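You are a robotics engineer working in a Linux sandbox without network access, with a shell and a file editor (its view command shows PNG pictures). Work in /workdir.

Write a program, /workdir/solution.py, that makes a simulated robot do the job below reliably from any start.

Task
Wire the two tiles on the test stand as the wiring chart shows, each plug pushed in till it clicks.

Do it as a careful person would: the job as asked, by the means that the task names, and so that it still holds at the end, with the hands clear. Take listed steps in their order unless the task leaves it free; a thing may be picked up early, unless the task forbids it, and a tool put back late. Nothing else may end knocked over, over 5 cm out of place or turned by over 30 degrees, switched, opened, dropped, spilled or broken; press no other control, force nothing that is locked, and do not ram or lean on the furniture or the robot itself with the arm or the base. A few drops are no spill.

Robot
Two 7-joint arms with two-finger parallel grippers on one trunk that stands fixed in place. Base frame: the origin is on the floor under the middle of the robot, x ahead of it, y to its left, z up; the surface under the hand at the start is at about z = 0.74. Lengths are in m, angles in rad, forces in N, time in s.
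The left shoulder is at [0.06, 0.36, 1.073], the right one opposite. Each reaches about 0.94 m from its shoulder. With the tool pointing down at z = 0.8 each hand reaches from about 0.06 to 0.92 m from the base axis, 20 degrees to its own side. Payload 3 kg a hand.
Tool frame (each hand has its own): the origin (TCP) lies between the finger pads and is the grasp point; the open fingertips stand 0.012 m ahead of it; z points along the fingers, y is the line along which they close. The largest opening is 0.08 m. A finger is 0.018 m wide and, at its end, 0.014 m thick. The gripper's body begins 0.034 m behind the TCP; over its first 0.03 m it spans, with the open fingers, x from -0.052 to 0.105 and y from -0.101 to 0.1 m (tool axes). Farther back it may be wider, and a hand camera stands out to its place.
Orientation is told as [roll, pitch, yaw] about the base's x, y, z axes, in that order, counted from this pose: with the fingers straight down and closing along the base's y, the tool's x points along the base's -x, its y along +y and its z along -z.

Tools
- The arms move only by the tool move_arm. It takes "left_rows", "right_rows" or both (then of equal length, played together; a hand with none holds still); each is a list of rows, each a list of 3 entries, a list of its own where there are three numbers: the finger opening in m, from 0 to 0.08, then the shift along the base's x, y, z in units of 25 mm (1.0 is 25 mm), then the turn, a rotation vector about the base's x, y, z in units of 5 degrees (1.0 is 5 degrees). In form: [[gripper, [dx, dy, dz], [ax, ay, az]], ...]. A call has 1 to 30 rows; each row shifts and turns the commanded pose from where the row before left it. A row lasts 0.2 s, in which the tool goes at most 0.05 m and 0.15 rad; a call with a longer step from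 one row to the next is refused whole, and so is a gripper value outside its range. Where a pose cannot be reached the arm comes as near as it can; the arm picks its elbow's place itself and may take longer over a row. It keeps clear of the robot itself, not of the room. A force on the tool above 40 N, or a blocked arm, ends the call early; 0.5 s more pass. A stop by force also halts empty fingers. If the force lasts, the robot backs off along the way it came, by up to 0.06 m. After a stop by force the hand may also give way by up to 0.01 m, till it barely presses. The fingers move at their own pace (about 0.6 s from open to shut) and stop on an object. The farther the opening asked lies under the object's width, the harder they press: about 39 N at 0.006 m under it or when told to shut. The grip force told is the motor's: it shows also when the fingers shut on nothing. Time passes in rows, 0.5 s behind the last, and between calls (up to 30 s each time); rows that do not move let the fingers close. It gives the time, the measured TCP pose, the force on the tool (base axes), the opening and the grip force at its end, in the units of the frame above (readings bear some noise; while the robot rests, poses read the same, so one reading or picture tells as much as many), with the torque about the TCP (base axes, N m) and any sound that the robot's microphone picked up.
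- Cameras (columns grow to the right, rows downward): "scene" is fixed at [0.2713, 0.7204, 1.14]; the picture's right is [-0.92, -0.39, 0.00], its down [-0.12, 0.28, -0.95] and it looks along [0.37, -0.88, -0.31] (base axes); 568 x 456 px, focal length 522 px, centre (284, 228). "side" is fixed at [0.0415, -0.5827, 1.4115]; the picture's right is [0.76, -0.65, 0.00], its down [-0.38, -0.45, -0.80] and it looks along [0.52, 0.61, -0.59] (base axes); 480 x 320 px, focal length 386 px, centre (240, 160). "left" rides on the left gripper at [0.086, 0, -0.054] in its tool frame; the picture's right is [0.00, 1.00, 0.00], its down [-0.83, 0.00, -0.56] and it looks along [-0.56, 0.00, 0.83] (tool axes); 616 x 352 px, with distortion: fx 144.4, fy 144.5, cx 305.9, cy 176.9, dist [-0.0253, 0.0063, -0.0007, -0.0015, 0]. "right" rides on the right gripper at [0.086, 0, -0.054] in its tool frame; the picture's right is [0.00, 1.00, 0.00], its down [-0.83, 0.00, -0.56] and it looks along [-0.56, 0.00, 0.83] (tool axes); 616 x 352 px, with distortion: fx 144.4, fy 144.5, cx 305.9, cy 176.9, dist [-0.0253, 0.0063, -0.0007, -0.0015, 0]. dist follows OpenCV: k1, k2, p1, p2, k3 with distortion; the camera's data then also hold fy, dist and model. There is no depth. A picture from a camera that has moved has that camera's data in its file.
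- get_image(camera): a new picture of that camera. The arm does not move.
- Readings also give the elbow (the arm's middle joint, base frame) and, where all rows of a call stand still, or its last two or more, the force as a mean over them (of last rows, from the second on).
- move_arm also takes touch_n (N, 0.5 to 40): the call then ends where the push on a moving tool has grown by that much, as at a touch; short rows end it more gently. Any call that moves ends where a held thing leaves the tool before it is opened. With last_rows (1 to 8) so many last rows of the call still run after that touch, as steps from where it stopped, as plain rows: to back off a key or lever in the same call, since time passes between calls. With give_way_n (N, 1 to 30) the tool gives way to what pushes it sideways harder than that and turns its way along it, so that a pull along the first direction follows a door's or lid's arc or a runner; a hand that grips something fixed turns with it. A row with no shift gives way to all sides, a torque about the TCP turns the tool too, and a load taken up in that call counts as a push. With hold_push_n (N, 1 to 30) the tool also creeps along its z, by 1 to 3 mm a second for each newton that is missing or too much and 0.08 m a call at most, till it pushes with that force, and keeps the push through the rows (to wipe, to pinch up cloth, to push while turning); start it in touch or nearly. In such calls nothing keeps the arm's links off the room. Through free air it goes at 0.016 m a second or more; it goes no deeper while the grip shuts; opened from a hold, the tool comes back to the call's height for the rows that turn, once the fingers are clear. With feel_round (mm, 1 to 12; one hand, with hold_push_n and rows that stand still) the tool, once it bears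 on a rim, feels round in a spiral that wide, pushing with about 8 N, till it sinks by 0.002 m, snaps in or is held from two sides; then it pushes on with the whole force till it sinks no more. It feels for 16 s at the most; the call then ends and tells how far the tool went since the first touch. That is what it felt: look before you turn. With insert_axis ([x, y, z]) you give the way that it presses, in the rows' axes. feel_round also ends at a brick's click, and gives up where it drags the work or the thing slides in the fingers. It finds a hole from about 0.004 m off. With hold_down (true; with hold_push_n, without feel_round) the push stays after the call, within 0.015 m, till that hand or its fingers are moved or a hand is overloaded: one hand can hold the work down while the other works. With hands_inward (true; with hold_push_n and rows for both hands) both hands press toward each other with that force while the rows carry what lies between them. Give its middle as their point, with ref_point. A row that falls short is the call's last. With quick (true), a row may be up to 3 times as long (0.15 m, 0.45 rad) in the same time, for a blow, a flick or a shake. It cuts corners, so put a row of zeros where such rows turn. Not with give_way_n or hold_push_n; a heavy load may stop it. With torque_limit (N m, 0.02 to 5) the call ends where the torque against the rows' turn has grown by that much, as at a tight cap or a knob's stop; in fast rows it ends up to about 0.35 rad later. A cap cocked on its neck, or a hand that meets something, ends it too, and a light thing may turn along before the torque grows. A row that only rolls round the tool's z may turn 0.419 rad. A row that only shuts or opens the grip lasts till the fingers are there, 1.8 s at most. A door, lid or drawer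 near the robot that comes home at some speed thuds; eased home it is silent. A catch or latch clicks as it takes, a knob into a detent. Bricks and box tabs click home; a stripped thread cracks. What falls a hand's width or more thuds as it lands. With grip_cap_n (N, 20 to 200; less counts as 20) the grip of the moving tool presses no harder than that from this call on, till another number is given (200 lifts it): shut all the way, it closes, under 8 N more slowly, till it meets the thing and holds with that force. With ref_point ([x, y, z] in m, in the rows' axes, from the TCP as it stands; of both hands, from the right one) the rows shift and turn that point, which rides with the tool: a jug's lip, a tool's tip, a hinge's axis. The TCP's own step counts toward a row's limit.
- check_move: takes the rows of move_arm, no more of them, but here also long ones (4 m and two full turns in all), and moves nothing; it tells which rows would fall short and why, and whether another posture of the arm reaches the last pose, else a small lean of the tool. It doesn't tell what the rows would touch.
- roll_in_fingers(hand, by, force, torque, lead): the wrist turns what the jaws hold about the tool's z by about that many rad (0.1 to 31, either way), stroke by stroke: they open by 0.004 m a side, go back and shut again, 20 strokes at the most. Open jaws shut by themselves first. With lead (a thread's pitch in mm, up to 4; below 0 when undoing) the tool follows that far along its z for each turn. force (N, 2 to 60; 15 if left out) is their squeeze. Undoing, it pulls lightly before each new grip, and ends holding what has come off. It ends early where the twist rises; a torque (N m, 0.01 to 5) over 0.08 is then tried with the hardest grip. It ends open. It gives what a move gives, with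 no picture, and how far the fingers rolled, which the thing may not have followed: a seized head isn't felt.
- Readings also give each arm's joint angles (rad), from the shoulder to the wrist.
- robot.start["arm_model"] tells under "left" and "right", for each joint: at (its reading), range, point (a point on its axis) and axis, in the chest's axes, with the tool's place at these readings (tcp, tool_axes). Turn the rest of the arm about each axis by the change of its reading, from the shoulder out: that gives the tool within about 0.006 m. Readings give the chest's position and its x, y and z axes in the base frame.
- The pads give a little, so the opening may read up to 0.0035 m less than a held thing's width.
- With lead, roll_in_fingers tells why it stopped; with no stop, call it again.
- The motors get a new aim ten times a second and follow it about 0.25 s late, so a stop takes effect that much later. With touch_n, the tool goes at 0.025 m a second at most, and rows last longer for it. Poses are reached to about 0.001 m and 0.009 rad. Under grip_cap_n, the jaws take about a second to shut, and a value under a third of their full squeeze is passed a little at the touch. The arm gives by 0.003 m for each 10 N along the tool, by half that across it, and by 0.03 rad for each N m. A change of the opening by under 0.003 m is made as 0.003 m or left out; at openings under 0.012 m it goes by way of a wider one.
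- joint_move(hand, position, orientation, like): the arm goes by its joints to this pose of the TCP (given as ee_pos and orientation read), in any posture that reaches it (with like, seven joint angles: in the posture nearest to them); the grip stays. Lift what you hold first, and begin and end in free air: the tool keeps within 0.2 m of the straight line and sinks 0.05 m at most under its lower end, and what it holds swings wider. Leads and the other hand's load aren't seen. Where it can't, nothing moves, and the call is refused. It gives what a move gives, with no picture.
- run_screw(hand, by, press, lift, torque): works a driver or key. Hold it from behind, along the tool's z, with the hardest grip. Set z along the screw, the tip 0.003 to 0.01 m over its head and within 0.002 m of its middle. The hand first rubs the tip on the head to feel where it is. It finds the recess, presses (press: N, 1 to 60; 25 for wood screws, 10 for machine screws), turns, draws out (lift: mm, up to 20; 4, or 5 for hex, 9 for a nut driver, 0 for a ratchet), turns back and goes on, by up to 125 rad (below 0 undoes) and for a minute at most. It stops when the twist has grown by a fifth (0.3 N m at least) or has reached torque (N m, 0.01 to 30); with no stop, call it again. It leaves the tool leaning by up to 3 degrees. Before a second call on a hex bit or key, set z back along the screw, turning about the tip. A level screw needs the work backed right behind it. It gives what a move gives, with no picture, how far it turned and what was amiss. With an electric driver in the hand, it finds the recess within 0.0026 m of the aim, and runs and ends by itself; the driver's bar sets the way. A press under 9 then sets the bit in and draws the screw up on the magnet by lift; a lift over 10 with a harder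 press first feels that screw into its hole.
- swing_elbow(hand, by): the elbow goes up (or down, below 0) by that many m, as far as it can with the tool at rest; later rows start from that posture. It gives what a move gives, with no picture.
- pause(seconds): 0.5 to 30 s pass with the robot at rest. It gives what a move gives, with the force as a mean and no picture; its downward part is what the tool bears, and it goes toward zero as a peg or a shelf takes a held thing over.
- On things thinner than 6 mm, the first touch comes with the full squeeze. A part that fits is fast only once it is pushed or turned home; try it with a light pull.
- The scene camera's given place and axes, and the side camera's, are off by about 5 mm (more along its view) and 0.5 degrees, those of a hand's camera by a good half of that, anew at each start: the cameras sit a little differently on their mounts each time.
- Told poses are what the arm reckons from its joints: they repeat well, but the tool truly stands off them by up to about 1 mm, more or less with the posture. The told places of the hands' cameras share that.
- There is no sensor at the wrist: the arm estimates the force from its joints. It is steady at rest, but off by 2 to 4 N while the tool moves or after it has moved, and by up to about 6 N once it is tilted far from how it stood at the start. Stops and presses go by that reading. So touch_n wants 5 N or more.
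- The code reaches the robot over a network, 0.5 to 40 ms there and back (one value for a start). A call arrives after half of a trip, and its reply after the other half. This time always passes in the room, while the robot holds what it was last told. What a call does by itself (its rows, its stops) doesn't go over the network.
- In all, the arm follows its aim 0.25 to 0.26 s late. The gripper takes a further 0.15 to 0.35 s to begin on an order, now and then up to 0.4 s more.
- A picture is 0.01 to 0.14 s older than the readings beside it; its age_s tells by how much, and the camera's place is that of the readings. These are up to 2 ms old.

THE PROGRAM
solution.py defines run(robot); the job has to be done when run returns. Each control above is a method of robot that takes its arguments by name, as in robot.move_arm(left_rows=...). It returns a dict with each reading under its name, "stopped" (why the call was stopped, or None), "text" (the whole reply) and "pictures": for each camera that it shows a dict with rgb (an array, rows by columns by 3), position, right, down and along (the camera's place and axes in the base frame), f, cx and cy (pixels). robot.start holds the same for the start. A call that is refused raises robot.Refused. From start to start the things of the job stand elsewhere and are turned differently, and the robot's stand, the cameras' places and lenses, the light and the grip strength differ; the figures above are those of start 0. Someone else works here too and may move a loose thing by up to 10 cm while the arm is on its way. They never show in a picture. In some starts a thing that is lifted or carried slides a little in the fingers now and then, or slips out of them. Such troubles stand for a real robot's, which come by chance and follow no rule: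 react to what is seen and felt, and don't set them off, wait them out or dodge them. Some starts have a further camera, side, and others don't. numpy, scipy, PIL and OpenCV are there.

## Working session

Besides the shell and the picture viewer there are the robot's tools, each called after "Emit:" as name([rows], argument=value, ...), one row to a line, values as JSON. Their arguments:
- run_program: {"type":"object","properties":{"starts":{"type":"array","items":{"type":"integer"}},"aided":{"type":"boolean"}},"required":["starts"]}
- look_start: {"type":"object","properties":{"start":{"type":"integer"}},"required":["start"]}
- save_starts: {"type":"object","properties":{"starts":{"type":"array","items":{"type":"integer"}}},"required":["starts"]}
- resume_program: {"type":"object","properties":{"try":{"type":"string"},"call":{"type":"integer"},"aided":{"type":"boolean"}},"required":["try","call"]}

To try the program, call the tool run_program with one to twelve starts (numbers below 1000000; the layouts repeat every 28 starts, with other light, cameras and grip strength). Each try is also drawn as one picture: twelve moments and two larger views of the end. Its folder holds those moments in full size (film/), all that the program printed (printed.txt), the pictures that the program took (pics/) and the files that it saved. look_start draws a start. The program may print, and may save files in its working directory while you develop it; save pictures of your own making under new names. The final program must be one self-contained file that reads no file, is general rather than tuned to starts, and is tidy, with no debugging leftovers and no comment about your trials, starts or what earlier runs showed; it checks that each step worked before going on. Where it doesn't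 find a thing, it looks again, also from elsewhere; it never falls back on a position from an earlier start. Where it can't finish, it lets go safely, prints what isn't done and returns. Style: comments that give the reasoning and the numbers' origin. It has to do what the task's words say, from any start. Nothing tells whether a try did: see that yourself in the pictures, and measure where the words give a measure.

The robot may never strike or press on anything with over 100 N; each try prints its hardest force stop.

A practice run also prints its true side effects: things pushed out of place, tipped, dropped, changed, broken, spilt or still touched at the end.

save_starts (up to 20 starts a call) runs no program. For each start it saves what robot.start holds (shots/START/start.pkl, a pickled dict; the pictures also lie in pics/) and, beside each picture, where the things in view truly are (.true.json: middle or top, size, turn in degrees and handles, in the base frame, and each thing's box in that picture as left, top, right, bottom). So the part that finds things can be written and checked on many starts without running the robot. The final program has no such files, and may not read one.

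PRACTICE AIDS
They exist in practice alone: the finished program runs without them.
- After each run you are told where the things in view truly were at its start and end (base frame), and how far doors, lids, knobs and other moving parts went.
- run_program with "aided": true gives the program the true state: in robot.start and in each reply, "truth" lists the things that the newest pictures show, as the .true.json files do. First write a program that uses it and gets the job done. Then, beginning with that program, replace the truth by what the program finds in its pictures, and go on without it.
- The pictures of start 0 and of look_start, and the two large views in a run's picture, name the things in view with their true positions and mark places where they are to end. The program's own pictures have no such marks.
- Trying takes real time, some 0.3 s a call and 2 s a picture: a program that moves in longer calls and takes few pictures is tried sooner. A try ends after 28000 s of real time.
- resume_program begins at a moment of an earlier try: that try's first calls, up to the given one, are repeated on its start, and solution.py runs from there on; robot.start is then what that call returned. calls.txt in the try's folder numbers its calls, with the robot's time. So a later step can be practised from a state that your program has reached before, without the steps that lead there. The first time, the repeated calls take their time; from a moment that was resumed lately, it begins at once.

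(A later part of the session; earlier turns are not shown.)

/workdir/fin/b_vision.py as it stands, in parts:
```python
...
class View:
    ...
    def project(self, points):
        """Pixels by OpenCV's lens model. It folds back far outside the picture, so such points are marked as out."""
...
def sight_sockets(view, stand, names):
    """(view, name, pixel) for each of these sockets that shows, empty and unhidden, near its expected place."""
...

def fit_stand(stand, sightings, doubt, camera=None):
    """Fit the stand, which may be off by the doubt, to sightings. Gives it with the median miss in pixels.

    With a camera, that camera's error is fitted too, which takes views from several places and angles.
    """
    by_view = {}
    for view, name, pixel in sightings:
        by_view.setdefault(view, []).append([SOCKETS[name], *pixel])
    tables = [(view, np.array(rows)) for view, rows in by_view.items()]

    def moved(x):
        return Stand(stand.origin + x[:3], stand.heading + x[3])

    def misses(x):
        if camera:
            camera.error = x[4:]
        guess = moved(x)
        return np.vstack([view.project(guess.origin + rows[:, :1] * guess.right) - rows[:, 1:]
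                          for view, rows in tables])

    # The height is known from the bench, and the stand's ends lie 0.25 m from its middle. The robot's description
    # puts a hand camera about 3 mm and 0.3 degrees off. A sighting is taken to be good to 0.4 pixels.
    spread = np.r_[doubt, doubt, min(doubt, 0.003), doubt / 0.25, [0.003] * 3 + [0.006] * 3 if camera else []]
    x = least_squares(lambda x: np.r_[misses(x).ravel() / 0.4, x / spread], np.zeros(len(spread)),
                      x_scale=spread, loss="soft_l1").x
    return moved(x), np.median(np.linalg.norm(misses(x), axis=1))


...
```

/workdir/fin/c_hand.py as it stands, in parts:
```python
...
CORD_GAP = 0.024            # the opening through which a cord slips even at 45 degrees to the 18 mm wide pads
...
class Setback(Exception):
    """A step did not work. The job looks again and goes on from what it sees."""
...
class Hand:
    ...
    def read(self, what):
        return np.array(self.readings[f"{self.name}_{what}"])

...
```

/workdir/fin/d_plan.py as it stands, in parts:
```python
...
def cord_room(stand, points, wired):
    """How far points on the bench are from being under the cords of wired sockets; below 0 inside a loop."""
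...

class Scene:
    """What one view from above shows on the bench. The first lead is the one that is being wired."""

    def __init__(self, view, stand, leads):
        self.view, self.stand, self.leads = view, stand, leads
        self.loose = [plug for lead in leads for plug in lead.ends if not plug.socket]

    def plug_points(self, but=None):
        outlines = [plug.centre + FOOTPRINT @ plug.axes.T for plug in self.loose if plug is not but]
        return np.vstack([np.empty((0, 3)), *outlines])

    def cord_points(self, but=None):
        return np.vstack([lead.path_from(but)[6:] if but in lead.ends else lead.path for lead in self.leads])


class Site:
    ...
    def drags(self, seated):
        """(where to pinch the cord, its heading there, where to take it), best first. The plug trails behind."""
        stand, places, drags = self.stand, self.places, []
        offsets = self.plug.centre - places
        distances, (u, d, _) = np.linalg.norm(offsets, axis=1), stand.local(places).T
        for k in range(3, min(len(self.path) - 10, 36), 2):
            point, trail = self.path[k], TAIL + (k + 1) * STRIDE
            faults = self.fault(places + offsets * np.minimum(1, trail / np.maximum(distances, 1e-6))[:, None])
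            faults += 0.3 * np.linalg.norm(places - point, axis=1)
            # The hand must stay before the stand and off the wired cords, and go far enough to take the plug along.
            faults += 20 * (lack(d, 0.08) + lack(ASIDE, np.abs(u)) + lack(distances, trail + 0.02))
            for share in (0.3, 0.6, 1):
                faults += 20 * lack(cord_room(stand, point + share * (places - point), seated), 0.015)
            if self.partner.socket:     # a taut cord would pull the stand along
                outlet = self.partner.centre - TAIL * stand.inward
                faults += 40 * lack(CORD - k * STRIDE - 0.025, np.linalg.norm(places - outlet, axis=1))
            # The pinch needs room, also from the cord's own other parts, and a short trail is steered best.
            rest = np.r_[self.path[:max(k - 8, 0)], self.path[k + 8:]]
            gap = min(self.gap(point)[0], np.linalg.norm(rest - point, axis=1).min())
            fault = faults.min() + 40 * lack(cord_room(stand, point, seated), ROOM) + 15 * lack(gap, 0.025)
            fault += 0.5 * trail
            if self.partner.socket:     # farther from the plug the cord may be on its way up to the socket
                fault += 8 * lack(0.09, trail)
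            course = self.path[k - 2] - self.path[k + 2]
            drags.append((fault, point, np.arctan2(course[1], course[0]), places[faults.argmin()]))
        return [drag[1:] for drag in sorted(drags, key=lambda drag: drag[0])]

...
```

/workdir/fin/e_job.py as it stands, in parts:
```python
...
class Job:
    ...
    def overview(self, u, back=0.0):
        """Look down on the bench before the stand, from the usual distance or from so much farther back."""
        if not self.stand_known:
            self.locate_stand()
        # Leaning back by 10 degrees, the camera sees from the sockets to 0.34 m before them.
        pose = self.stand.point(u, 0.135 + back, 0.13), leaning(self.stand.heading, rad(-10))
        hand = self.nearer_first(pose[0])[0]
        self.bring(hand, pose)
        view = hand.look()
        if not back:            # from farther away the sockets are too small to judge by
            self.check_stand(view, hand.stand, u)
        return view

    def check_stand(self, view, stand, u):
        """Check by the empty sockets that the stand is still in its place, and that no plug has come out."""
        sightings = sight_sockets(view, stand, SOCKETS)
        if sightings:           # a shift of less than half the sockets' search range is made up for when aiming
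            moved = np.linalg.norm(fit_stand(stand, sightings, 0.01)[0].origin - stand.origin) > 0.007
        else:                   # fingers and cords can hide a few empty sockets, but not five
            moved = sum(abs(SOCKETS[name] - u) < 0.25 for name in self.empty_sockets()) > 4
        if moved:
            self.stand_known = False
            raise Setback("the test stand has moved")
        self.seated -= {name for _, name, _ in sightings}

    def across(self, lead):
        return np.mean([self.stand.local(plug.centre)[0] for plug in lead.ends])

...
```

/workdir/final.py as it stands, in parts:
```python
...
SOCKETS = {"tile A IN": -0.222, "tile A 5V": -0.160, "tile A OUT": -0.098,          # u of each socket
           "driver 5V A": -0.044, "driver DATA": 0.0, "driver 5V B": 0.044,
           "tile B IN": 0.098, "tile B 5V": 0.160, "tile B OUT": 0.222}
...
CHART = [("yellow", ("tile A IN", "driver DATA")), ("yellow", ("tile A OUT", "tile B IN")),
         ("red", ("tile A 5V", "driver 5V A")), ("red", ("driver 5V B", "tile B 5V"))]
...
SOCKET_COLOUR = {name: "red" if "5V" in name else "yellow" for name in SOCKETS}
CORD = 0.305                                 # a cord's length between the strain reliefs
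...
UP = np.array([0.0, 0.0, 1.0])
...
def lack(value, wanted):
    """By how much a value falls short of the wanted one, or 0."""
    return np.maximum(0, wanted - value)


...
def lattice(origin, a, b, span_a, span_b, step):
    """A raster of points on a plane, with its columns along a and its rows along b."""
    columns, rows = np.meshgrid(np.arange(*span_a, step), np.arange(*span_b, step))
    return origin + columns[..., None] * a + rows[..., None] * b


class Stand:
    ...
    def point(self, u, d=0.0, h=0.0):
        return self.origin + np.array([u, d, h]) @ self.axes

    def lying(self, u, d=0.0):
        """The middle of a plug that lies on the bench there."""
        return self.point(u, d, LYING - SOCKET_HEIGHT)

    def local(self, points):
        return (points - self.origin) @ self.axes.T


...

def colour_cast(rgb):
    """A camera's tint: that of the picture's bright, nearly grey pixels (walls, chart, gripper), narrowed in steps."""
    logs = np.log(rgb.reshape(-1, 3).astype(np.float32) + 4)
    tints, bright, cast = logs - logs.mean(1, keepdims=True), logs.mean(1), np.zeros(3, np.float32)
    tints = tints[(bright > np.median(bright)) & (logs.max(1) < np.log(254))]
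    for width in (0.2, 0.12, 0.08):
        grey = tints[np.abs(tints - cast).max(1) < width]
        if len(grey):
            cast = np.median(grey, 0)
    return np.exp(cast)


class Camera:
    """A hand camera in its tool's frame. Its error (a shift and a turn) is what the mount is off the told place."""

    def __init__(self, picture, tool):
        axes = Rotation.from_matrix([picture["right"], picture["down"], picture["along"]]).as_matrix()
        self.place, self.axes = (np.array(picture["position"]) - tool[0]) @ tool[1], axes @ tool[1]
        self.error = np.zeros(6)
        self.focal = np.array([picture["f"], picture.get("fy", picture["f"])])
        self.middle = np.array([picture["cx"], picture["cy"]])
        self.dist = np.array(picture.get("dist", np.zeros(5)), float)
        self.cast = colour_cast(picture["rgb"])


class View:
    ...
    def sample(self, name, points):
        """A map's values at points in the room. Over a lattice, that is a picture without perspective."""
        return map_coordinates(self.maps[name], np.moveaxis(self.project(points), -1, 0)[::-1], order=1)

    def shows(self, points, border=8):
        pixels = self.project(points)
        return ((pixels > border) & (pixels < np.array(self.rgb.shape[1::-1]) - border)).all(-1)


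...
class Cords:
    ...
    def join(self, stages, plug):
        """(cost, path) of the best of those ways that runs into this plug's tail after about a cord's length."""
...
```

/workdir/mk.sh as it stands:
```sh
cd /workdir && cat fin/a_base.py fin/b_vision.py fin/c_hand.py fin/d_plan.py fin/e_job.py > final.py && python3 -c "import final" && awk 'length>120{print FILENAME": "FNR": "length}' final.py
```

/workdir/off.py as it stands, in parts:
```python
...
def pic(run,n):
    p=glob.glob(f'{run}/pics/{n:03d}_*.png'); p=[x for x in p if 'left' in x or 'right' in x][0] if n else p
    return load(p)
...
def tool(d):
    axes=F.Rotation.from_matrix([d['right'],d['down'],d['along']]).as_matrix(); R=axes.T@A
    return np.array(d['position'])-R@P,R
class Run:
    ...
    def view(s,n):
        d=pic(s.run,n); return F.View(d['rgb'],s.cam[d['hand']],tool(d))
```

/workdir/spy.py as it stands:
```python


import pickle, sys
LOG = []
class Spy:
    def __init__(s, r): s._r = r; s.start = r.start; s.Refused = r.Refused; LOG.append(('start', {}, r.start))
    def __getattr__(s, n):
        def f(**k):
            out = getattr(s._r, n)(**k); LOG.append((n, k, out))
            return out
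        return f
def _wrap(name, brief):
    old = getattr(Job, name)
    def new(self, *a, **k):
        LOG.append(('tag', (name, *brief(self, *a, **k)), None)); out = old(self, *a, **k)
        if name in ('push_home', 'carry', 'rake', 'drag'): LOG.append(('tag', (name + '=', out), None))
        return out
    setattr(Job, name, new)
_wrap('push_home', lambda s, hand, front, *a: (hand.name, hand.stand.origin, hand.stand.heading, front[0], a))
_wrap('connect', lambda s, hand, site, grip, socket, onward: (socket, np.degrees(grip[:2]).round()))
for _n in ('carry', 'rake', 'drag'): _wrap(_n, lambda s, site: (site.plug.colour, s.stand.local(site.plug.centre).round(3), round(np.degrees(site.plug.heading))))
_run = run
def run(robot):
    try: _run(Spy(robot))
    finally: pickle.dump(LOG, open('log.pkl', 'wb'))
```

View /workdir/v/m.png

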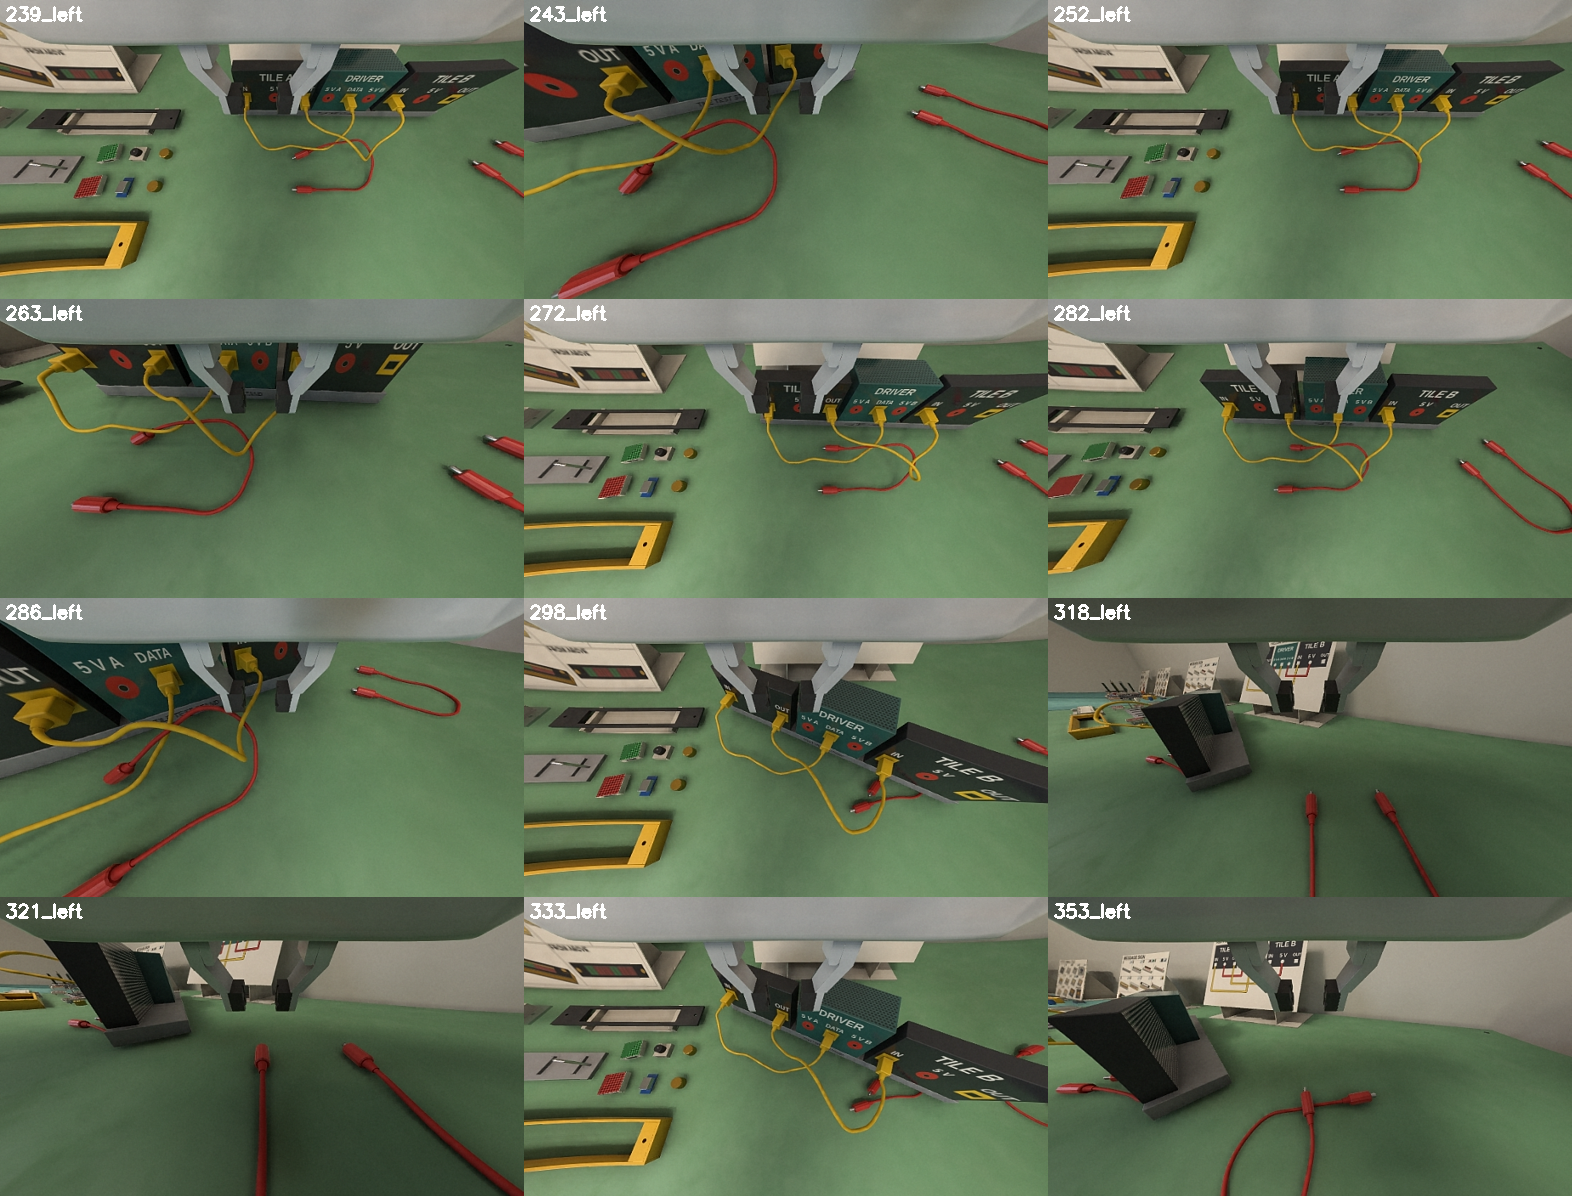

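```bash
cd /workdir && ls shots | sort -n | tr '\n' ' '; cat > e2.py <<'EOF'
import glob,cv2,numpy as np,final as F,re
np.set_printoptions(precision=2,suppress=True,linewidth=200)
seen={}
for p in sorted(glob.glob('runs/*/pics/000_left.png')+glob.glob('runs/*/pics/000_right.png')+glob.glob('shots/*/pics/*_left.png')+glob.glob('shots/*/pics/*_right.png')):
    s=int(re.search(r'(?:start|shots/)(\d+)',p).group(1)); seen.setdefault((s,p[:-4].split('_')[-1]),p)
rows=[]
for (s,h),p in sorted(seen.items()):
    rgb=cv2.imread(p)[...,::-1]; c=np.log(F.colour_cast(rgb))
    L=np.log(rgb.reshape(-1,3).astype(np.float32)+4); r,g,b=L.T; G=g-(r+b)/2; W=r-b
    mat=(G>0.17)&(g>r)&(g>b)
    body=np.log(rgb[-22:,200:416].reshape(-1,3).astype(np.float32)+4); br,bg,bb=np.median(body,0)
    rows.append((s,c[0]-c[2],c[1]-(c[0]+c[2])/2,np.median(W[mat]),np.median(G[mat]),mat.mean(),br-bb,bg-(br+bb)/2,np.median(rgb.mean(2))))
A=np.array(rows); print(len(A)); print('cols: start castW castG matW matG matshare bodyW bodyG bright')
print(np.percentile(A,[0,2,10,50,90,98,100],axis=0))
ok=A[:,2]<0.12; print(A[~ok])
for n,x in (('matW-castW',A[ok,3]-A[ok,1]),('matG-castG',A[ok,4]-A[ok,2]),('bodyW-castW',A[ok,6]-A[ok,1]),('bodyG-castG',A[ok,7]-A[ok,2])): print(n,np.percentile(x,[0,5,50,95,100]))
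EOF
python e2.py
```

```text
0 1 2 3 4 5 6 7 8 9 10 11 12 13 14 15 16 17 18 19 20 21 22 23 24 25 26 27 162
cols: start castW castG matW matG matshare bodyW bodyG bright
[[  0.    -0.08  -0.03  -0.13   0.24   0.21  -0.2   -0.04  73.33]
 [  1.22  -0.04  -0.01  -0.11   0.25   0.25  -0.13  -0.03  81.89]
 [  8.    -0.    -0.    -0.06   0.26   0.29  -0.06  -0.02  89.43]
 [ 40.     0.07   0.02   0.01   0.28   0.39   0.02   0.   104.5 ]
 [ 87.     0.16   0.03   0.1    0.29   0.49   0.12   0.02 124.87]
 [109.78   0.19   0.05   0.14   0.31   0.52   0.17   0.04 135.52]
 [111.     0.31   0.27   0.3    0.31   0.53   0.23   0.06 141.33]]
[[86.    0.13  0.27  0.14  0.27  0.52  0.21  0.02 91.67]]
matW-castW [-0.1  -0.09 -0.06 -0.01  0.08]
matG-castG [0.24 0.25 0.26 0.27 0.28]
bodyW-castW [-0.26 -0.11 -0.05 -0.01  0.02]
bodyG-castG [-0.04 -0.03 -0.01 -0.    0.01]
```

Emit:
save_starts(starts=[1000,1001,1002,1003,1004,1005,1006,1007,1008,1009,1010,1011,1012,1013,1014,1015,1016,1017,1018,1019])

```text
shots/1000: start.pkl, pics/000_scene.true.json, pics/000_right.true.json, pics/000_left.true.json, pics/000_side.true.json
shots/1001: start.pkl, pics/000_scene.true.json, pics/000_right.true.json, pics/000_left.true.json, pics/000_side.true.json
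shots/1002: start.pkl, pics/000_scene.true.json, pics/000_right.true.json, pics/000_left.true.json, pics/000_side.true.json
shots/1003: start.pkl, pics/000_scene.true.json, pics/000_right.true.json, pics/000_left.true.json, pics/000_side.true.json
shots/1004: start.pkl, pics/000_scene.true.json, pics/000_right.true.json, pics/000_left.true.json, pics/000_side.true.json
shots/1005: start.pkl, pics/000_scene.true.json, pics/000_right.true.json, pics/000_left.true.json, pics/000_side.true.json
shots/1006: start.pkl, pics/000_scene.true.json, pics/000_right.true.json, pics/000_left.true.json, pics/000_side.true.json
shots/1007: start.pkl, pics/000_scene.true.json, pics/000_right.true.json, pics/000_left.true.json, pics/000_side.true.json
shots/1008: start.pkl, pics/000_scene.true.json, pics/000_right.true.json, pics/000_left.true.json, pics/000_side.true.json
shots/1009: start.pkl, pics/000_scene.true.json, pics/000_right.true.json, pics/000_left.true.json, pics/000_side.true.json
shots/1010: start.pkl, pics/000_scene.true.json, pics/000_right.true.json, pics/000_left.true.json, pics/000_side.true.json
shots/1011: start.pkl, pics/000_scene.true.json, pics/000_right.true.json, pics/000_left.true.json, pics/000_side.true.json
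shots/1012: start.pkl, pics/000_scene.true.json, pics/000_right.true.json, pics/000_left.true.json, pics/000_side.true.json
shots/1013: start.pkl, pics/000_scene.true.json, pics/000_right.true.json, pics/000_left.true.json, pics/000_side.true.json
shots/1014: start.pkl, pics/000_scene.true.json, pics/000_right.true.json, pics/000_left.true.json, pics/000_side.true.json
shots/1015: start.pkl, pics/000_scene.true.json, pics/000_right.true.json, pics/000_left.true.json, pics/000_side.true.json
shots/1016: start.pkl, pics/000_scene.true.json, pics/000_right.true.json, pics/000_left.true.json, pics/000_side.true.json
shots/1017: start.pkl, pics/000_scene.true.json, pics/000_right.true.json, pics/000_left.true.json, pics/000_side.true.json
shots/1018: start.pkl, pics/000_scene.true.json, pics/000_right.true.json, pics/000_left.true.json, pics/000_side.true.json
shots/1019: start.pkl, pics/000_scene.true.json, pics/000_right.true.json, pics/000_left.true.json, pics/000_side.true.json
```

```bash
cd /workdir && cat > e3.py <<'EOF'
import glob,cv2,numpy as np,final as F,re
np.set_printoptions(precision=3,suppress=True,linewidth=200)
seen={}
for p in sorted(glob.glob('runs/*/pics/000_left.png')+glob.glob('runs/*/pics/000_right.png')+glob.glob('shots/*/pics/*_left.png')+glob.glob('shots/*/pics/*_right.png')):
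    s=int(re.search(r'(?:start|shots/)(\d+)',p).group(1)); seen.setdefault((s,p[:-4].split('_')[-1]),p)
def wg(c): return np.array([c[0]-c[2],c[1]-(c[0]+c[2])/2])
rows=[]
for (s,h),p in sorted(seen.items()):
    rgb=cv2.imread(p)[...,::-1]; L=np.log(rgb.reshape(-1,3).astype(np.float32)+4); r,g,b=L.T; G=g-(r+b)/2; W=r-b; B=L.mean(1)
    old=wg(np.log(F.colour_cast(rgb)))
    grey=(np.abs(G)<0.1)&(np.abs(W)<0.5)&(B>np.percentile(B,25))&(L.max(1)<np.log(254))
    e1=np.array([np.median(W[grey]),np.median(G[grey])])
    mat=(G>0.17)&(np.abs(W)<0.5)&(B>np.percentile(B,25)); e2=np.array([np.median(W[mat])+0.06,np.median(G[mat])-0.26])
    yel=(W>0.9)&(r-g<0.55)&(g-b>0.6); 
    red=(r-g>0.6)&(g-b<0.4)
    if yel.sum()<100: continue
    rg=np.median((r-g)[yel])
    rows.append((s,h=='left',*old,*e1,*e2,rg,grey.mean()))
A=np.array(rows); print(len(A))
for n,i in (('old',2),('grey',4),('mat',6)):
    x=A[:,8]-(A[:,i]/2-A[:,i+1]); print(n,'yellow r-g corrected',np.percentile(x,[0,2,50,98,100]),x.std())
print('grey-mat W',np.percentile(A[:,4]-A[:,6],[0,2,50,98,100]),'old-grey W',np.percentile(A[:,2]-A[:,4],[0,2,50,98,100]))
print(A[np.abs(A[:,2]-A[:,6])>0.07]); print('grey share',A[:,9].min(),'matW',np.percentile(A[:,6],[0,2,50,98,100]))
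EOF
python e3.py
```

```text
202
old yellow r-g corrected [0.105 0.121 0.171 0.226 0.49 ] 0.041891045552901754
grey yellow r-g corrected [0.104 0.121 0.171 0.226 0.244] 0.030136174582829387
mat yellow r-g corrected [0.086 0.113 0.169 0.228 0.235] 0.028883519044323305
grey-mat W [-0.106 -0.07  -0.001  0.03   0.038] old-grey W [-0.086 -0.014  0.001  0.028  0.067]
[[ 30.      1.      0.061   0.012   0.069   0.012   0.133   0.004   0.219   0.389]
 [ 54.      1.     -0.036   0.004   0.016   0.013   0.107   0.023   0.198   0.406]
 [ 54.      0.     -0.082   0.011  -0.056   0.014   0.051   0.025   0.145   0.424]
 [106.      0.     -0.041  -0.006  -0.044  -0.001   0.04    0.014   0.159   0.465]]
grey share 0.2937942739079103 matW [-0.066 -0.033  0.078  0.19   0.359]
```

```bash
cd /workdir && python - <<'EOF'
import re,glob
for p in glob.glob('fin/*.py'):
    s=open(p).read()
    if 'def colour_cast' in s:
        a=s.index('def colour_cast'); b=s.index('class Camera')
        s=s[:a]+'''def colour_cast(rgb):
    """A camera's tint: that of the picture's grey pixels (walls, chart, gripper) that are neither dark nor washed out.

    The mat, which fills half of the picture, is greener by 0.26 than grey is. Half of that is asked of no tint.
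    """
    logs = np.log(rgb.reshape(-1, 3).astype(np.float32) + 4)
    (r, g, b), bright = logs.T, logs.mean(1)
    grey = (np.abs(g - (r + b) / 2) < 0.13) & (np.abs(r - b) < 0.6)
    grey &= (bright > np.percentile(bright, 25)) & (logs.max(1) < np.log(254))
    return np.exp(np.median((logs - bright[:, None])[grey], 0)) if grey.any() else np.ones(3)


'''+s[b:]
        s=s.replace("is greener by 0.26 than grey is. Half of that is asked of no tint.","is greener than grey by 0.26. A tint is not even half as green.")
        open(p,'w').write(s); print(p)
EOF
sh mk.sh
cat > e4.py <<'EOF'
from off import *
import sys
def beyond(st,p,links):
    u,d,_=st.local(p); return min((sum(np.hypot(u-F.SOCKETS[s],d-0.04) for s in l)-F.CORD)/2 for l in links)
Y=[l for c,l in F.CHART if c=='yellow']
def share(v,st):
    out=[]
    for name,u in F.SOCKETS.items():
        if v.shows(st.point(u)): out.append(v.sample(F.SOCKET_COLOUR[name],F.lattice(st.point(u),st.right,F.UP,(-0.009,0.01),(-0.009,0.01),0.003)).mean())
    return np.array(out)
for run in sorted(glob.glob('runs/028_start*')+glob.glob('runs/026_start83')+glob.glob('runs/026_start74')+glob.glob('runs/026_start58')):
    R=Run(run); cnt=[]; pin=[]
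    for n in R.ns[12:75]:
        d=pic(run,n); p,A_=tool(d); st=R.stand[d['hand']]; l=st.local(p)
        if abs(l[2]-0.13)<0.006 and 0.115<l[1]<0.15 and A_[0,2]<-0.1:
            s=share(R.view(n),st); cnt.append(f'{(s>0.3).sum()}' if len(s)==9 else f'{(s>0.3).sum()}/{len(s)}')
        if abs(p[2]-0.82)<0.003 and A_[2,2]<-0.995 and len(pin)<4: pin.append((n,l[:2].round(3).tolist(),round(beyond(st,p,Y),3).item()))
    print(run[5:],' '.join(cnt),pin)
EOF
OMP_NUM_THREADS=1 timeout 570 python e4.py
```

```text
fin/b_vision.py
026_start58 6 8 8 7 7 7 7 8 7 8 8 8 8 7 9 8 8 7 [(173, [-0.108, 0.14], -0.003), (455, [0.093, 0.173], 0.031)]
026_start74 6 8 7 7 9 8 9 8 9 7 9 9 7 7 9 7 8 8 7 8 9 8 7 [(266, [0.011, 0.172], 0.012), (365, [0.007, 0.202], 0.037), (379, [-0.114, 0.145], 0.0), (473, [0.031, 0.145], -0.007)]
026_start83 6 8 7 8 7 7 8 8/8 7 8 8/8 7 8 8 8/8 7 7 8 7 [(248, [0.003, 0.139], -0.013), (260, [-0.005, 0.123], -0.024), (284, [-0.021, 0.154], -0.002), (308, [0.023, 0.158], 0.002)]
028_start102 7 8 7 8 9 9 9 9 9 7 7 9 8 7 [(245, [0.007, 0.154], -0.002), (280, [-0.062, 0.18], 0.026), (374, [0.019, 0.151], -0.004)]
028_start106 7 8 7 7 7 8 8 8 7 7 8 7 [(344, [-0.023, 0.162], 0.005)]
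028_start108 7 7 8 7 7 9 9 7 8 8 8 7 [(345, [-0.005, 0.158], 0.001)]
028_start109 7 7 8 7 7 9 9 7 8 8 8 7 [(345, [0.019, 0.153], -0.002)]
028_start110 7 8 7 7 7 7 7 7 9 8 7 [(331, [0.002, 0.157], 0.0)]
028_start111 6 7 8 7 9 9 8/8 0 0 0 0 0/8 0 0 0/8 0 0 0 0 0 0 0 0 0/8 0 [(243, [0.059, 0.125], -0.016), (263, [0.053, 0.111], -0.027), (286, [0.061, 0.147], -0.0), (421, [0.258, 0.171], 0.141)]
028_start84 7 8 8 7 9 9 8 7 8 7 []
028_start85 6 7 7 8 7 7 7 8 7 8 7 []
028_start86 6 8 6 8 8 6 7 8 6 7 9 6 7 8 6 8 8 6 8 8 8 8 9 8 8 9 8 8 9 8 8 8 8 8 8 8 7 [(179, [-0.09, 0.209], 0.05), (204, [0.112, 0.208], 0.066), (296, [-0.01, 0.212], 0.046), (321, [0.03, 0.071], -0.049)]
028_start87 6 6 8 8 7 7 7 7 7 7 7 7 7 8 7 [(217, [-0.085, 0.143], -0.0), (399, [0.018, 0.155], -0.001)]
028_start95 7 8 7 8 7 7 8 7 8 8 7 []
028_start96 7 8 7 7 8 7 9 8 8/8 7 7 9 8 9 8 8 9 7 8 7 [(155, [-0.104, 0.144], -0.0), (321, [-0.092, 0.162], 0.013)]
```

```bash
cd /workdir && python - <<'EOF'
p='fin/d_plan.py'; s=open(p).read()
old='''class Scene:'''
new='''def beyond_reach(stand, points, wired):
    """How far points are, at the least, from any place that a cord wired at both ends could be drawn to."""
    u, d, _ = np.moveaxis(stand.local(points), -1, 0)
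    ways = [sum(np.hypot(u - SOCKETS[socket], d - 0.04) for socket in link) for _, link in CHART if set(link) <= wired]
    return (np.min([np.ones_like(u), *ways], 0) - CORD) / 2


class Scene:'''
s=s.replace(old,new,1)
old='''        for k in range(3, min(len(self.path) - 10, 36), 2):
'''
assert old in s; s=s.replace(old,'''        for k in range(3, len(self.path) - 6, 2):
''')
old='''                faults += 20 * lack(cord_room(stand, point + share * (places - point), seated), 0.015)
'''
new='''                passed = point + share * (places - point)
                faults += 20 * (lack(cord_room(stand, passed, seated), 0.015) + lack(beyond_reach(stand, passed, seated), 0))
'''
new='''                passed = point + share * (places - point)
                faults += 20 * lack(np.minimum(cord_room(stand, passed, seated), beyond_reach(stand, passed, seated)), 0.012)
'''
new='''                passed = point + share * (places - point)
                room = np.minimum(cord_room(stand, passed, seated), beyond_reach(stand, passed, seated))
                faults += 20 * lack(room, CORD_GAP / 2)
'''
assert old in s; s=s.replace(old,new)
old='''            fault += 0.5 * trail
'''
new='''            # A wired cord in the pinch would drag the stand away, with less force than the arm can feel.
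            fault += 0.5 * trail + 100 * lack(beyond_reach(stand, point, seated), CORD_GAP / 2)
'''
assert old in s; s=s.replace(old,new); open(p,'w').write(s)

p='fin/b_vision.py'; s=open(p).read()
old='''def fit_stand('''
new='''def sockets_in_place(view, stand):
    """How many sockets show their colour where they should be, be it their own or that of a plug in them."""
    face = lattice(stand.origin, stand.right, UP, (-0.009, 0.01), (-0.009, 0.01), 0.003)
    return sum(view.sample(SOCKET_COLOUR[name], face + u * stand.right).mean() > 0.3 for name, u in SOCKETS.items())


def fit_stand('''
s=s.replace(old,new,1); open(p,'w').write(s)

p='fin/e_job.py'; s=open(p).read()
a=s.index('    def check_stand('); b=s.index('    def across(')
s=s[:a]+'''    def check_stand(self, view, stand):
        """Check by the sockets that the stand is still in its place, and that no plug has come out."""
        sightings = sight_sockets(view, stand, SOCKETS)
        shift = np.linalg.norm(fit_stand(stand, sightings, 0.01)[0].origin - stand.origin) if sightings else 0
        # A shift under half the sockets' search range is made up for when aiming. The fingers hide three at the most.
        if shift > 0.007 or sockets_in_place(view, stand) < len(SOCKETS) / 2:
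            self.stand_known = False
            raise Setback("the test stand has moved")
        self.seated -= {name for _, name, _ in sightings}

'''+s[b:]
s=s.replace('self.check_stand(view, hand.stand, u)','self.check_stand(view, hand.stand)'); open(p,'w').write(s)
EOF
sh mk.sh
cat > e5.py <<'EOF'
from off import *
T=[]
for run in ('028_start102','028_start111','028_start106','028_start108','028_start109','028_start110','028_start87','028_start96'):
    run='runs/'+run; R=Run(run); st=R.stand['left']; v=R.view(R.ns[13])
    pts=F.lattice(st.lying(0)-F.UP*0.005,st.right,-st.inward,(-0.3,0.34),(-0.01,0.33),0.001)
    px=v.project(pts).astype(np.float32); im=cv2.remap(v.rgb.clip(0,255).astype(np.uint8)[...,::-1],px[...,0],px[...,1],cv2.INTER_CUBIC)[:340,:640].copy()
    cv2.putText(im,f'layout {int(run[14:])%28}',(3,330),0,0.6,(255,255,255),1); T.append(im)
cv2.imwrite('v/m.png',cv2.resize(np.vstack([np.hstack(T[i:i+2]) for i in range(0,len(T),2)]),None,fx=0.85,fy=0.85,interpolation=cv2.INTER_AREA))
EOF
OMP_NUM_THREADS=1 python e5.py
```

```text
(no output)
```

View /workdir/v/m.png

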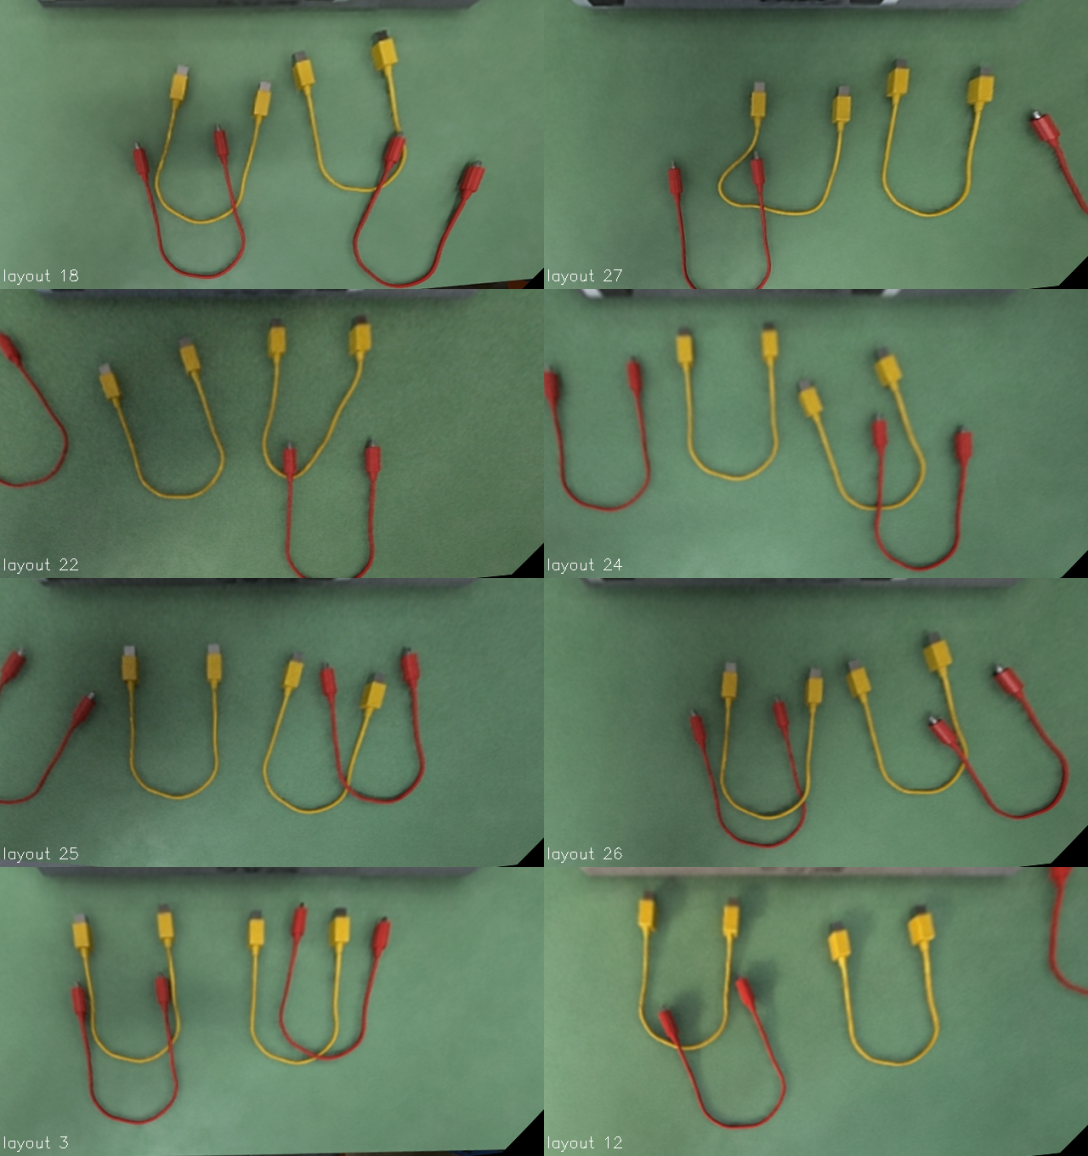

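```bash
cd /workdir && cat final.py spy.py > solution.py
```

```text
(no output)
```

Emit:
run_program(starts=[111,86,139,130,167,158])

```text
start 111: the program ran to its end; ended at 635 s after 411 calls; force stops 0; side effects: none; picture: runs/030_start111/film.png
truly, at the start (base frame, m): power lead middle [0.458, 0.155, 0.743]; power plug middle [0.547, 0.213, 0.747], turned -83.0 degrees; power plug middle [0.558, 0.118, 0.747], turned -83.0 degrees; data lead middle [0.548, 0.092, 0.743]; data plug middle [0.636, 0.118, 0.747], turned -93.0 degrees; data plug middle [0.631, 0.022, 0.747], turned -93.0 degrees; data lead middle [0.562, -0.082, 0.743]; data plug middle [0.662, -0.043, 0.747], turned -95.0 degrees; data plug middle [0.654, -0.139, 0.747], turned -95.0 degrees; power lead middle [0.554, -0.304, 0.743]; power plug middle [0.609, -0.213, 0.747], turned -58.0 degrees; power plug middle [0.66, -0.295, 0.747], turned -58.0 degrees; thumb nut middle [0.57, 0.468, 0.747], turned -90.0 degrees
truly, at the end (base frame, m): power lead middle [0.688, 0.211, 0.8]; power plug middle [0.734, 0.114, 0.802], turned -92.0 degrees; power plug middle [0.735, 0.229, 0.802], turned -89.0 degrees; data lead middle [0.664, 0.184, 0.782]; data plug middle [0.737, 0.29, 0.802], turned -88.0 degrees; data plug middle [0.736, 0.07, 0.802], turned -93.0 degrees; data lead middle [0.664, 0.072, 0.779]; data plug middle [0.737, -0.028, 0.802], turned -92.0 degrees; data plug middle [0.736, 0.167, 0.802], turned -89.0 degrees; power lead middle [0.66, -0.019, 0.783]; power plug middle [0.735, -0.09, 0.802], turned -92.0 degrees; power plug middle [0.736, 0.025, 0.802], turned -89.0 degrees; thumb nut middle [0.57, 0.468, 0.747], turned -90.0 degrees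; controller card middle [0.568, 0.53, 0.747], turned -90.0 degrees; thumb nut middle [0.64, 0.468, 0.747], turned -90.0 degrees; buzzer middle [0.64, 0.53, 0.753], turned -90.0 degrees
All four leads clicked home.

start 86: the program ran to its end; ended at 652 s after 440 calls; force stops 0; side effects: none; picture: runs/030_start86/film.png
truly, at the start (base frame, m): power lead middle [0.432, 0.231, 0.743]; power plug middle [0.49, 0.32, 0.747], turned -60.0 degrees; power plug middle [0.538, 0.237, 0.747], turned -60.0 degrees; data lead middle [0.474, 0.104, 0.743]; data plug middle [0.571, 0.15, 0.747], turned -91.0 degrees; data plug middle [0.57, 0.054, 0.747], turned -91.0 degrees; data lead middle [0.4, 0.02, 0.744]; data plug middle [0.496, 0.07, 0.747], turned -89.0 degrees; data plug middle [0.497, -0.026, 0.747], turned -89.0 degrees; power lead middle [0.592, -0.31, 0.743]; power plug middle [0.68, -0.252, 0.747], turned -83.0 degrees; power plug middle [0.691, -0.347, 0.747], turned -83.0 degrees; tile test stand middle [0.68, 0.042, 0.801], turned -85.0 degrees; thumb nut middle [0.47, 0.468, 0.747], turned -90.0 degrees; thumb nut middle [0.54, 0.468, 0.747], turned -90.0 degrees; wiring chart middle [0.87, 0.039, 0.898], turned -91.0 degrees
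truly, at the end (base frame, m): power lead middle [0.533, 0.132, 0.789]; power plug middle [0.618, 0.081, 0.802], turned -87.0 degrees; power plug middle [0.609, 0.195, 0.801], turned -82.0 degrees; data lead middle [0.539, 0.14, 0.777]; data plug middle [0.604, 0.257, 0.802], turned -82.0 degrees; data plug middle [0.625, 0.038, 0.802], turned -87.0 degrees; data lead middle [0.541, 0.03, 0.784]; data plug middle [0.616, 0.134, 0.802], turned -83.0 degrees; data plug middle [0.634, -0.06, 0.802], turned -86.0 degrees; power lead middle [0.555, -0.068, 0.787]; power plug middle [0.638, -0.122, 0.802], turned -86.0 degrees; power plug middle [0.627, -0.007, 0.802], turned -84.0 degrees; thumb nut middle [0.47, 0.468, 0.747], turned -90.0 degrees; thumb nut middle [0.54, 0.468, 0.747], turned -90.0 degrees; controller card middle [0.468, 0.53, 0.747], turned -90.0 degrees; buzzer middle [0.54, 0.53, 0.753], turned -90.0 degrees
All four leads clicked home.

start 139: the program ran to its end; ended at 646 s after 418 calls; force stops 0; side effects: none; picture: runs/030_start139/film.png
truly, at the start (base frame, m): power lead middle [0.458, 0.155, 0.743]; power plug middle [0.547, 0.213, 0.747], turned -83.0 degrees; power plug middle [0.558, 0.118, 0.747], turned -83.0 degrees; data lead middle [0.548, 0.092, 0.743]; data plug middle [0.636, 0.118, 0.747], turned -93.0 degrees; data plug middle [0.631, 0.022, 0.747], turned -93.0 degrees; data lead middle [0.562, -0.082, 0.743]; data plug middle [0.662, -0.043, 0.747], turned -95.0 degrees; data plug middle [0.654, -0.139, 0.747], turned -95.0 degrees; power lead middle [0.554, -0.304, 0.743]; power plug middle [0.609, -0.213, 0.747], turned -58.0 degrees; power plug middle [0.66, -0.295, 0.747], turned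 -58.0 degrees; tile test stand middle [0.792, 0.069, 0.801], turned -90.0 degrees; thumb nut middle [0.64, 0.468, 0.747], turned -90.0 degrees; thumb nut middle [0.57, 0.468, 0.747], turned -90.0 degrees; wiring chart middle [0.969, 0.129, 0.898], turned -89.0 degrees
truly, at the end (base frame, m): power lead middle [0.646, 0.176, 0.789]; power plug middle [0.735, 0.113, 0.802], turned -91.0 degrees; power plug middle [0.735, 0.229, 0.802], turned 90.0 degrees; data lead middle [0.667, 0.182, 0.785]; data plug middle [0.737, 0.291, 0.802], turned -90.0 degrees; data plug middle [0.737, 0.07, 0.802], turned -92.0 degrees; data lead middle [0.664, 0.072, 0.78]; data plug middle [0.737, -0.028, 0.802], turned -92.0 degrees; data plug middle [0.737, 0.167, 0.802], turned -89.0 degrees; power lead middle [0.66, -0.018, 0.786]; power plug middle [0.735, -0.09, 0.802], turned -92.0 degrees; power plug middle [0.736, 0.025, 0.802], turned -90.0 degrees; thumb nut middle [0.57, 0.468, 0.747], turned -90.0 degrees; controller card middle [0.568, 0.53, 0.747], turned -90.0 degrees; thumb nut middle [0.64, 0.468, 0.747], turned -90.0 degrees; buzzer middle [0.64, 0.53, 0.753], turned -90.0 degrees
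tile A IN - driver DATA: the plug sits askew in the fingers
All four leads clicked home.

start 130: the program ran to its end; ended at 773 s after 491 calls; force stops 0; side effects: none; picture: runs/030_start130/film.png
truly, at the start (base frame, m): power lead middle [0.483, 0.108, 0.744]; power plug middle [0.571, 0.167, 0.747], turned -81.0 degrees; power plug middle [0.583, 0.073, 0.747], turned -85.0 degrees; data lead middle [0.547, 0.098, 0.743]; data plug middle [0.652, 0.115, 0.747], turned -107.0 degrees; data plug middle [0.626, 0.023, 0.747], turned -105.0 degrees; data lead middle [0.567, -0.09, 0.743]; data plug middle [0.655, -0.028, 0.747], turned -81.0 degrees; data plug middle [0.67, -0.123, 0.747], turned -81.0 degrees; power lead middle [0.451, -0.127, 0.743]; power plug middle [0.557, -0.125, 0.747], turned -116.0 degrees; power plug middle [0.515, -0.212, 0.747], turned -116.0 degrees; tile test stand middle [0.781, 0.013, 0.801], turned -95.0 degrees
truly, at the end (base frame, m): power lead middle [0.655, 0.127, 0.788]; power plug middle [0.729, 0.063, 0.802], turned -98.0 degrees; power plug middle [0.739, 0.177, 0.802], turned -93.0 degrees; data lead middle [0.66, 0.136, 0.78]; data plug middle [0.747, 0.239, 0.802], turned -94.0 degrees; data plug middle [0.726, 0.019, 0.802], turned -98.0 degrees; data lead middle [0.643, 0.025, 0.781]; data plug middle [0.735, 0.116, 0.802], turned -94.0 degrees; data plug middle [0.717, -0.079, 0.802], turned -97.0 degrees; power lead middle [0.623, -0.077, 0.784]; power plug middle [0.72, -0.025, 0.802], turned -95.0 degrees; power plug middle [0.71, -0.141, 0.802], turned -96.0 degrees; thumb nut middle [0.57, 0.418, 0.747], turned -90.0 degrees; controller card middle [0.568, 0.48,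 0.747], turned -90.0 degrees; sign surround middle [0.48, 0.585, 0.752], turned -90.0 degrees; red dot matrix block middle [0.568, 0.545, 0.747], turned -80.0 degrees
tile A IN - driver DATA: the plug sits askew in the fingers
tile A 5V - driver 5V A: the left hand was held up on its way
All four leads clicked home.

start 167: the program ran to its end; ended at 637 s after 410 calls; force stops 0; side effects: none; picture: runs/030_start167/film.png
truly, at the start (base frame, m): power lead middle [0.458, 0.155, 0.743]; power plug middle [0.547, 0.213, 0.747], turned -83.0 degrees; power plug middle [0.558, 0.118, 0.747], turned -83.0 degrees; data lead middle [0.548, 0.092, 0.743]; data plug middle [0.636, 0.117, 0.747], turned -93.0 degrees; data plug middle [0.631, 0.021, 0.747], turned -93.0 degrees; data lead middle [0.562, -0.082, 0.743]; data plug middle [0.662, -0.043, 0.747], turned -95.0 degrees; data plug middle [0.654, -0.139, 0.747], turned -95.0 degrees; power lead middle [0.554, -0.304, 0.743]; power plug middle [0.609, -0.213, 0.747], turned -58.0 degrees; power plug middle [0.66, -0.295, 0.747], turned -58.0 degrees; thumb nut middle [0.57, 0.468, 0.747], turned -90.0 degrees
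truly, at the end (base frame, m): power lead middle [0.656, 0.171, 0.79]; power plug middle [0.734, 0.114, 0.802], turned -93.0 degrees; power plug middle [0.735, 0.229, 0.802], turned -89.0 degrees; data lead middle [0.664, 0.184, 0.782]; data plug middle [0.737, 0.29, 0.802], turned -88.0 degrees; data plug middle [0.737, 0.07, 0.802], turned -92.0 degrees; data lead middle [0.665, 0.072, 0.776]; data plug middle [0.736, -0.028, 0.802], turned -92.0 degrees; data plug middle [0.737, 0.166, 0.802], turned -89.0 degrees; power lead middle [0.659, -0.02, 0.786]; power plug middle [0.735, -0.091, 0.802], turned -92.0 degrees; power plug middle [0.734, 0.025, 0.802], turned -90.0 degrees; thumb nut middle [0.57, 0.468, 0.747], turned -90.0 degrees; controller card middle [0.568, 0.53, 0.747], turned -90.0 degrees; thumb nut middle [0.64, 0.468, 0.747], turned -90.0 degrees; buzzer middle [0.64, 0.53, 0.753], turned -90.0 degrees
All four leads clicked home.

start 158: the program ran to its end; ended at 636 s after 415 calls; force stops 0; side effects: none; picture: runs/030_start158/film.png
truly, at the start (base frame, m): power lead middle [0.483, 0.108, 0.744]; power plug middle [0.571, 0.167, 0.747], turned -81.0 degrees; power plug middle [0.583, 0.073, 0.747], turned -85.0 degrees; data lead middle [0.547, 0.098, 0.743]; data plug middle [0.652, 0.115, 0.747], turned -107.0 degrees; data plug middle [0.626, 0.023, 0.747], turned -105.0 degrees; data lead middle [0.567, -0.09, 0.743]; data plug middle [0.655, -0.028, 0.747], turned -81.0 degrees; data plug middle [0.67, -0.123, 0.747], turned -81.0 degrees; power lead middle [0.451, -0.127, 0.743]; power plug middle [0.557, -0.125, 0.747], turned -116.0 degrees; power plug middle [0.515, -0.212, 0.747], turned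 -116.0 degrees; thumb nut middle [0.57, 0.418, 0.747], turned -90.0 degrees; thumb nut middle [0.64, 0.418, 0.747], turned -90.0 degrees; controller card middle [0.568, 0.48, 0.747], turned -90.0 degrees; buzzer middle [0.64, 0.48, 0.753], turned -90.0 degrees
truly, at the end (base frame, m): power lead middle [0.666, 0.155, 0.789]; power plug middle [0.728, 0.064, 0.802], turned -98.0 degrees; power plug middle [0.739, 0.177, 0.802], turned -94.0 degrees; data lead middle [0.663, 0.136, 0.776]; data plug middle [0.747, 0.239, 0.802], turned -93.0 degrees; data plug middle [0.726, 0.019, 0.802], turned -98.0 degrees; data lead middle [0.644, 0.025, 0.779]; data plug middle [0.735, 0.116, 0.802], turned -94.0 degrees; data plug middle [0.717, -0.078, 0.802], turned -97.0 degrees; power lead middle [0.623, -0.077, 0.784]; power plug middle [0.719, -0.025, 0.802], turned -95.0 degrees; power plug middle [0.709, -0.141, 0.802], turned -95.0 degrees; thumb nut middle [0.57, 0.418, 0.747], turned -90.0 degrees; controller card middle [0.568, 0.48, 0.747], turned -90.0 degrees; sign surround middle [0.48, 0.585, 0.752], turned -90.0 degrees; red dot matrix block middle [0.568, 0.545, 0.747], turned -80.0 degrees
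All four leads clicked home.
```

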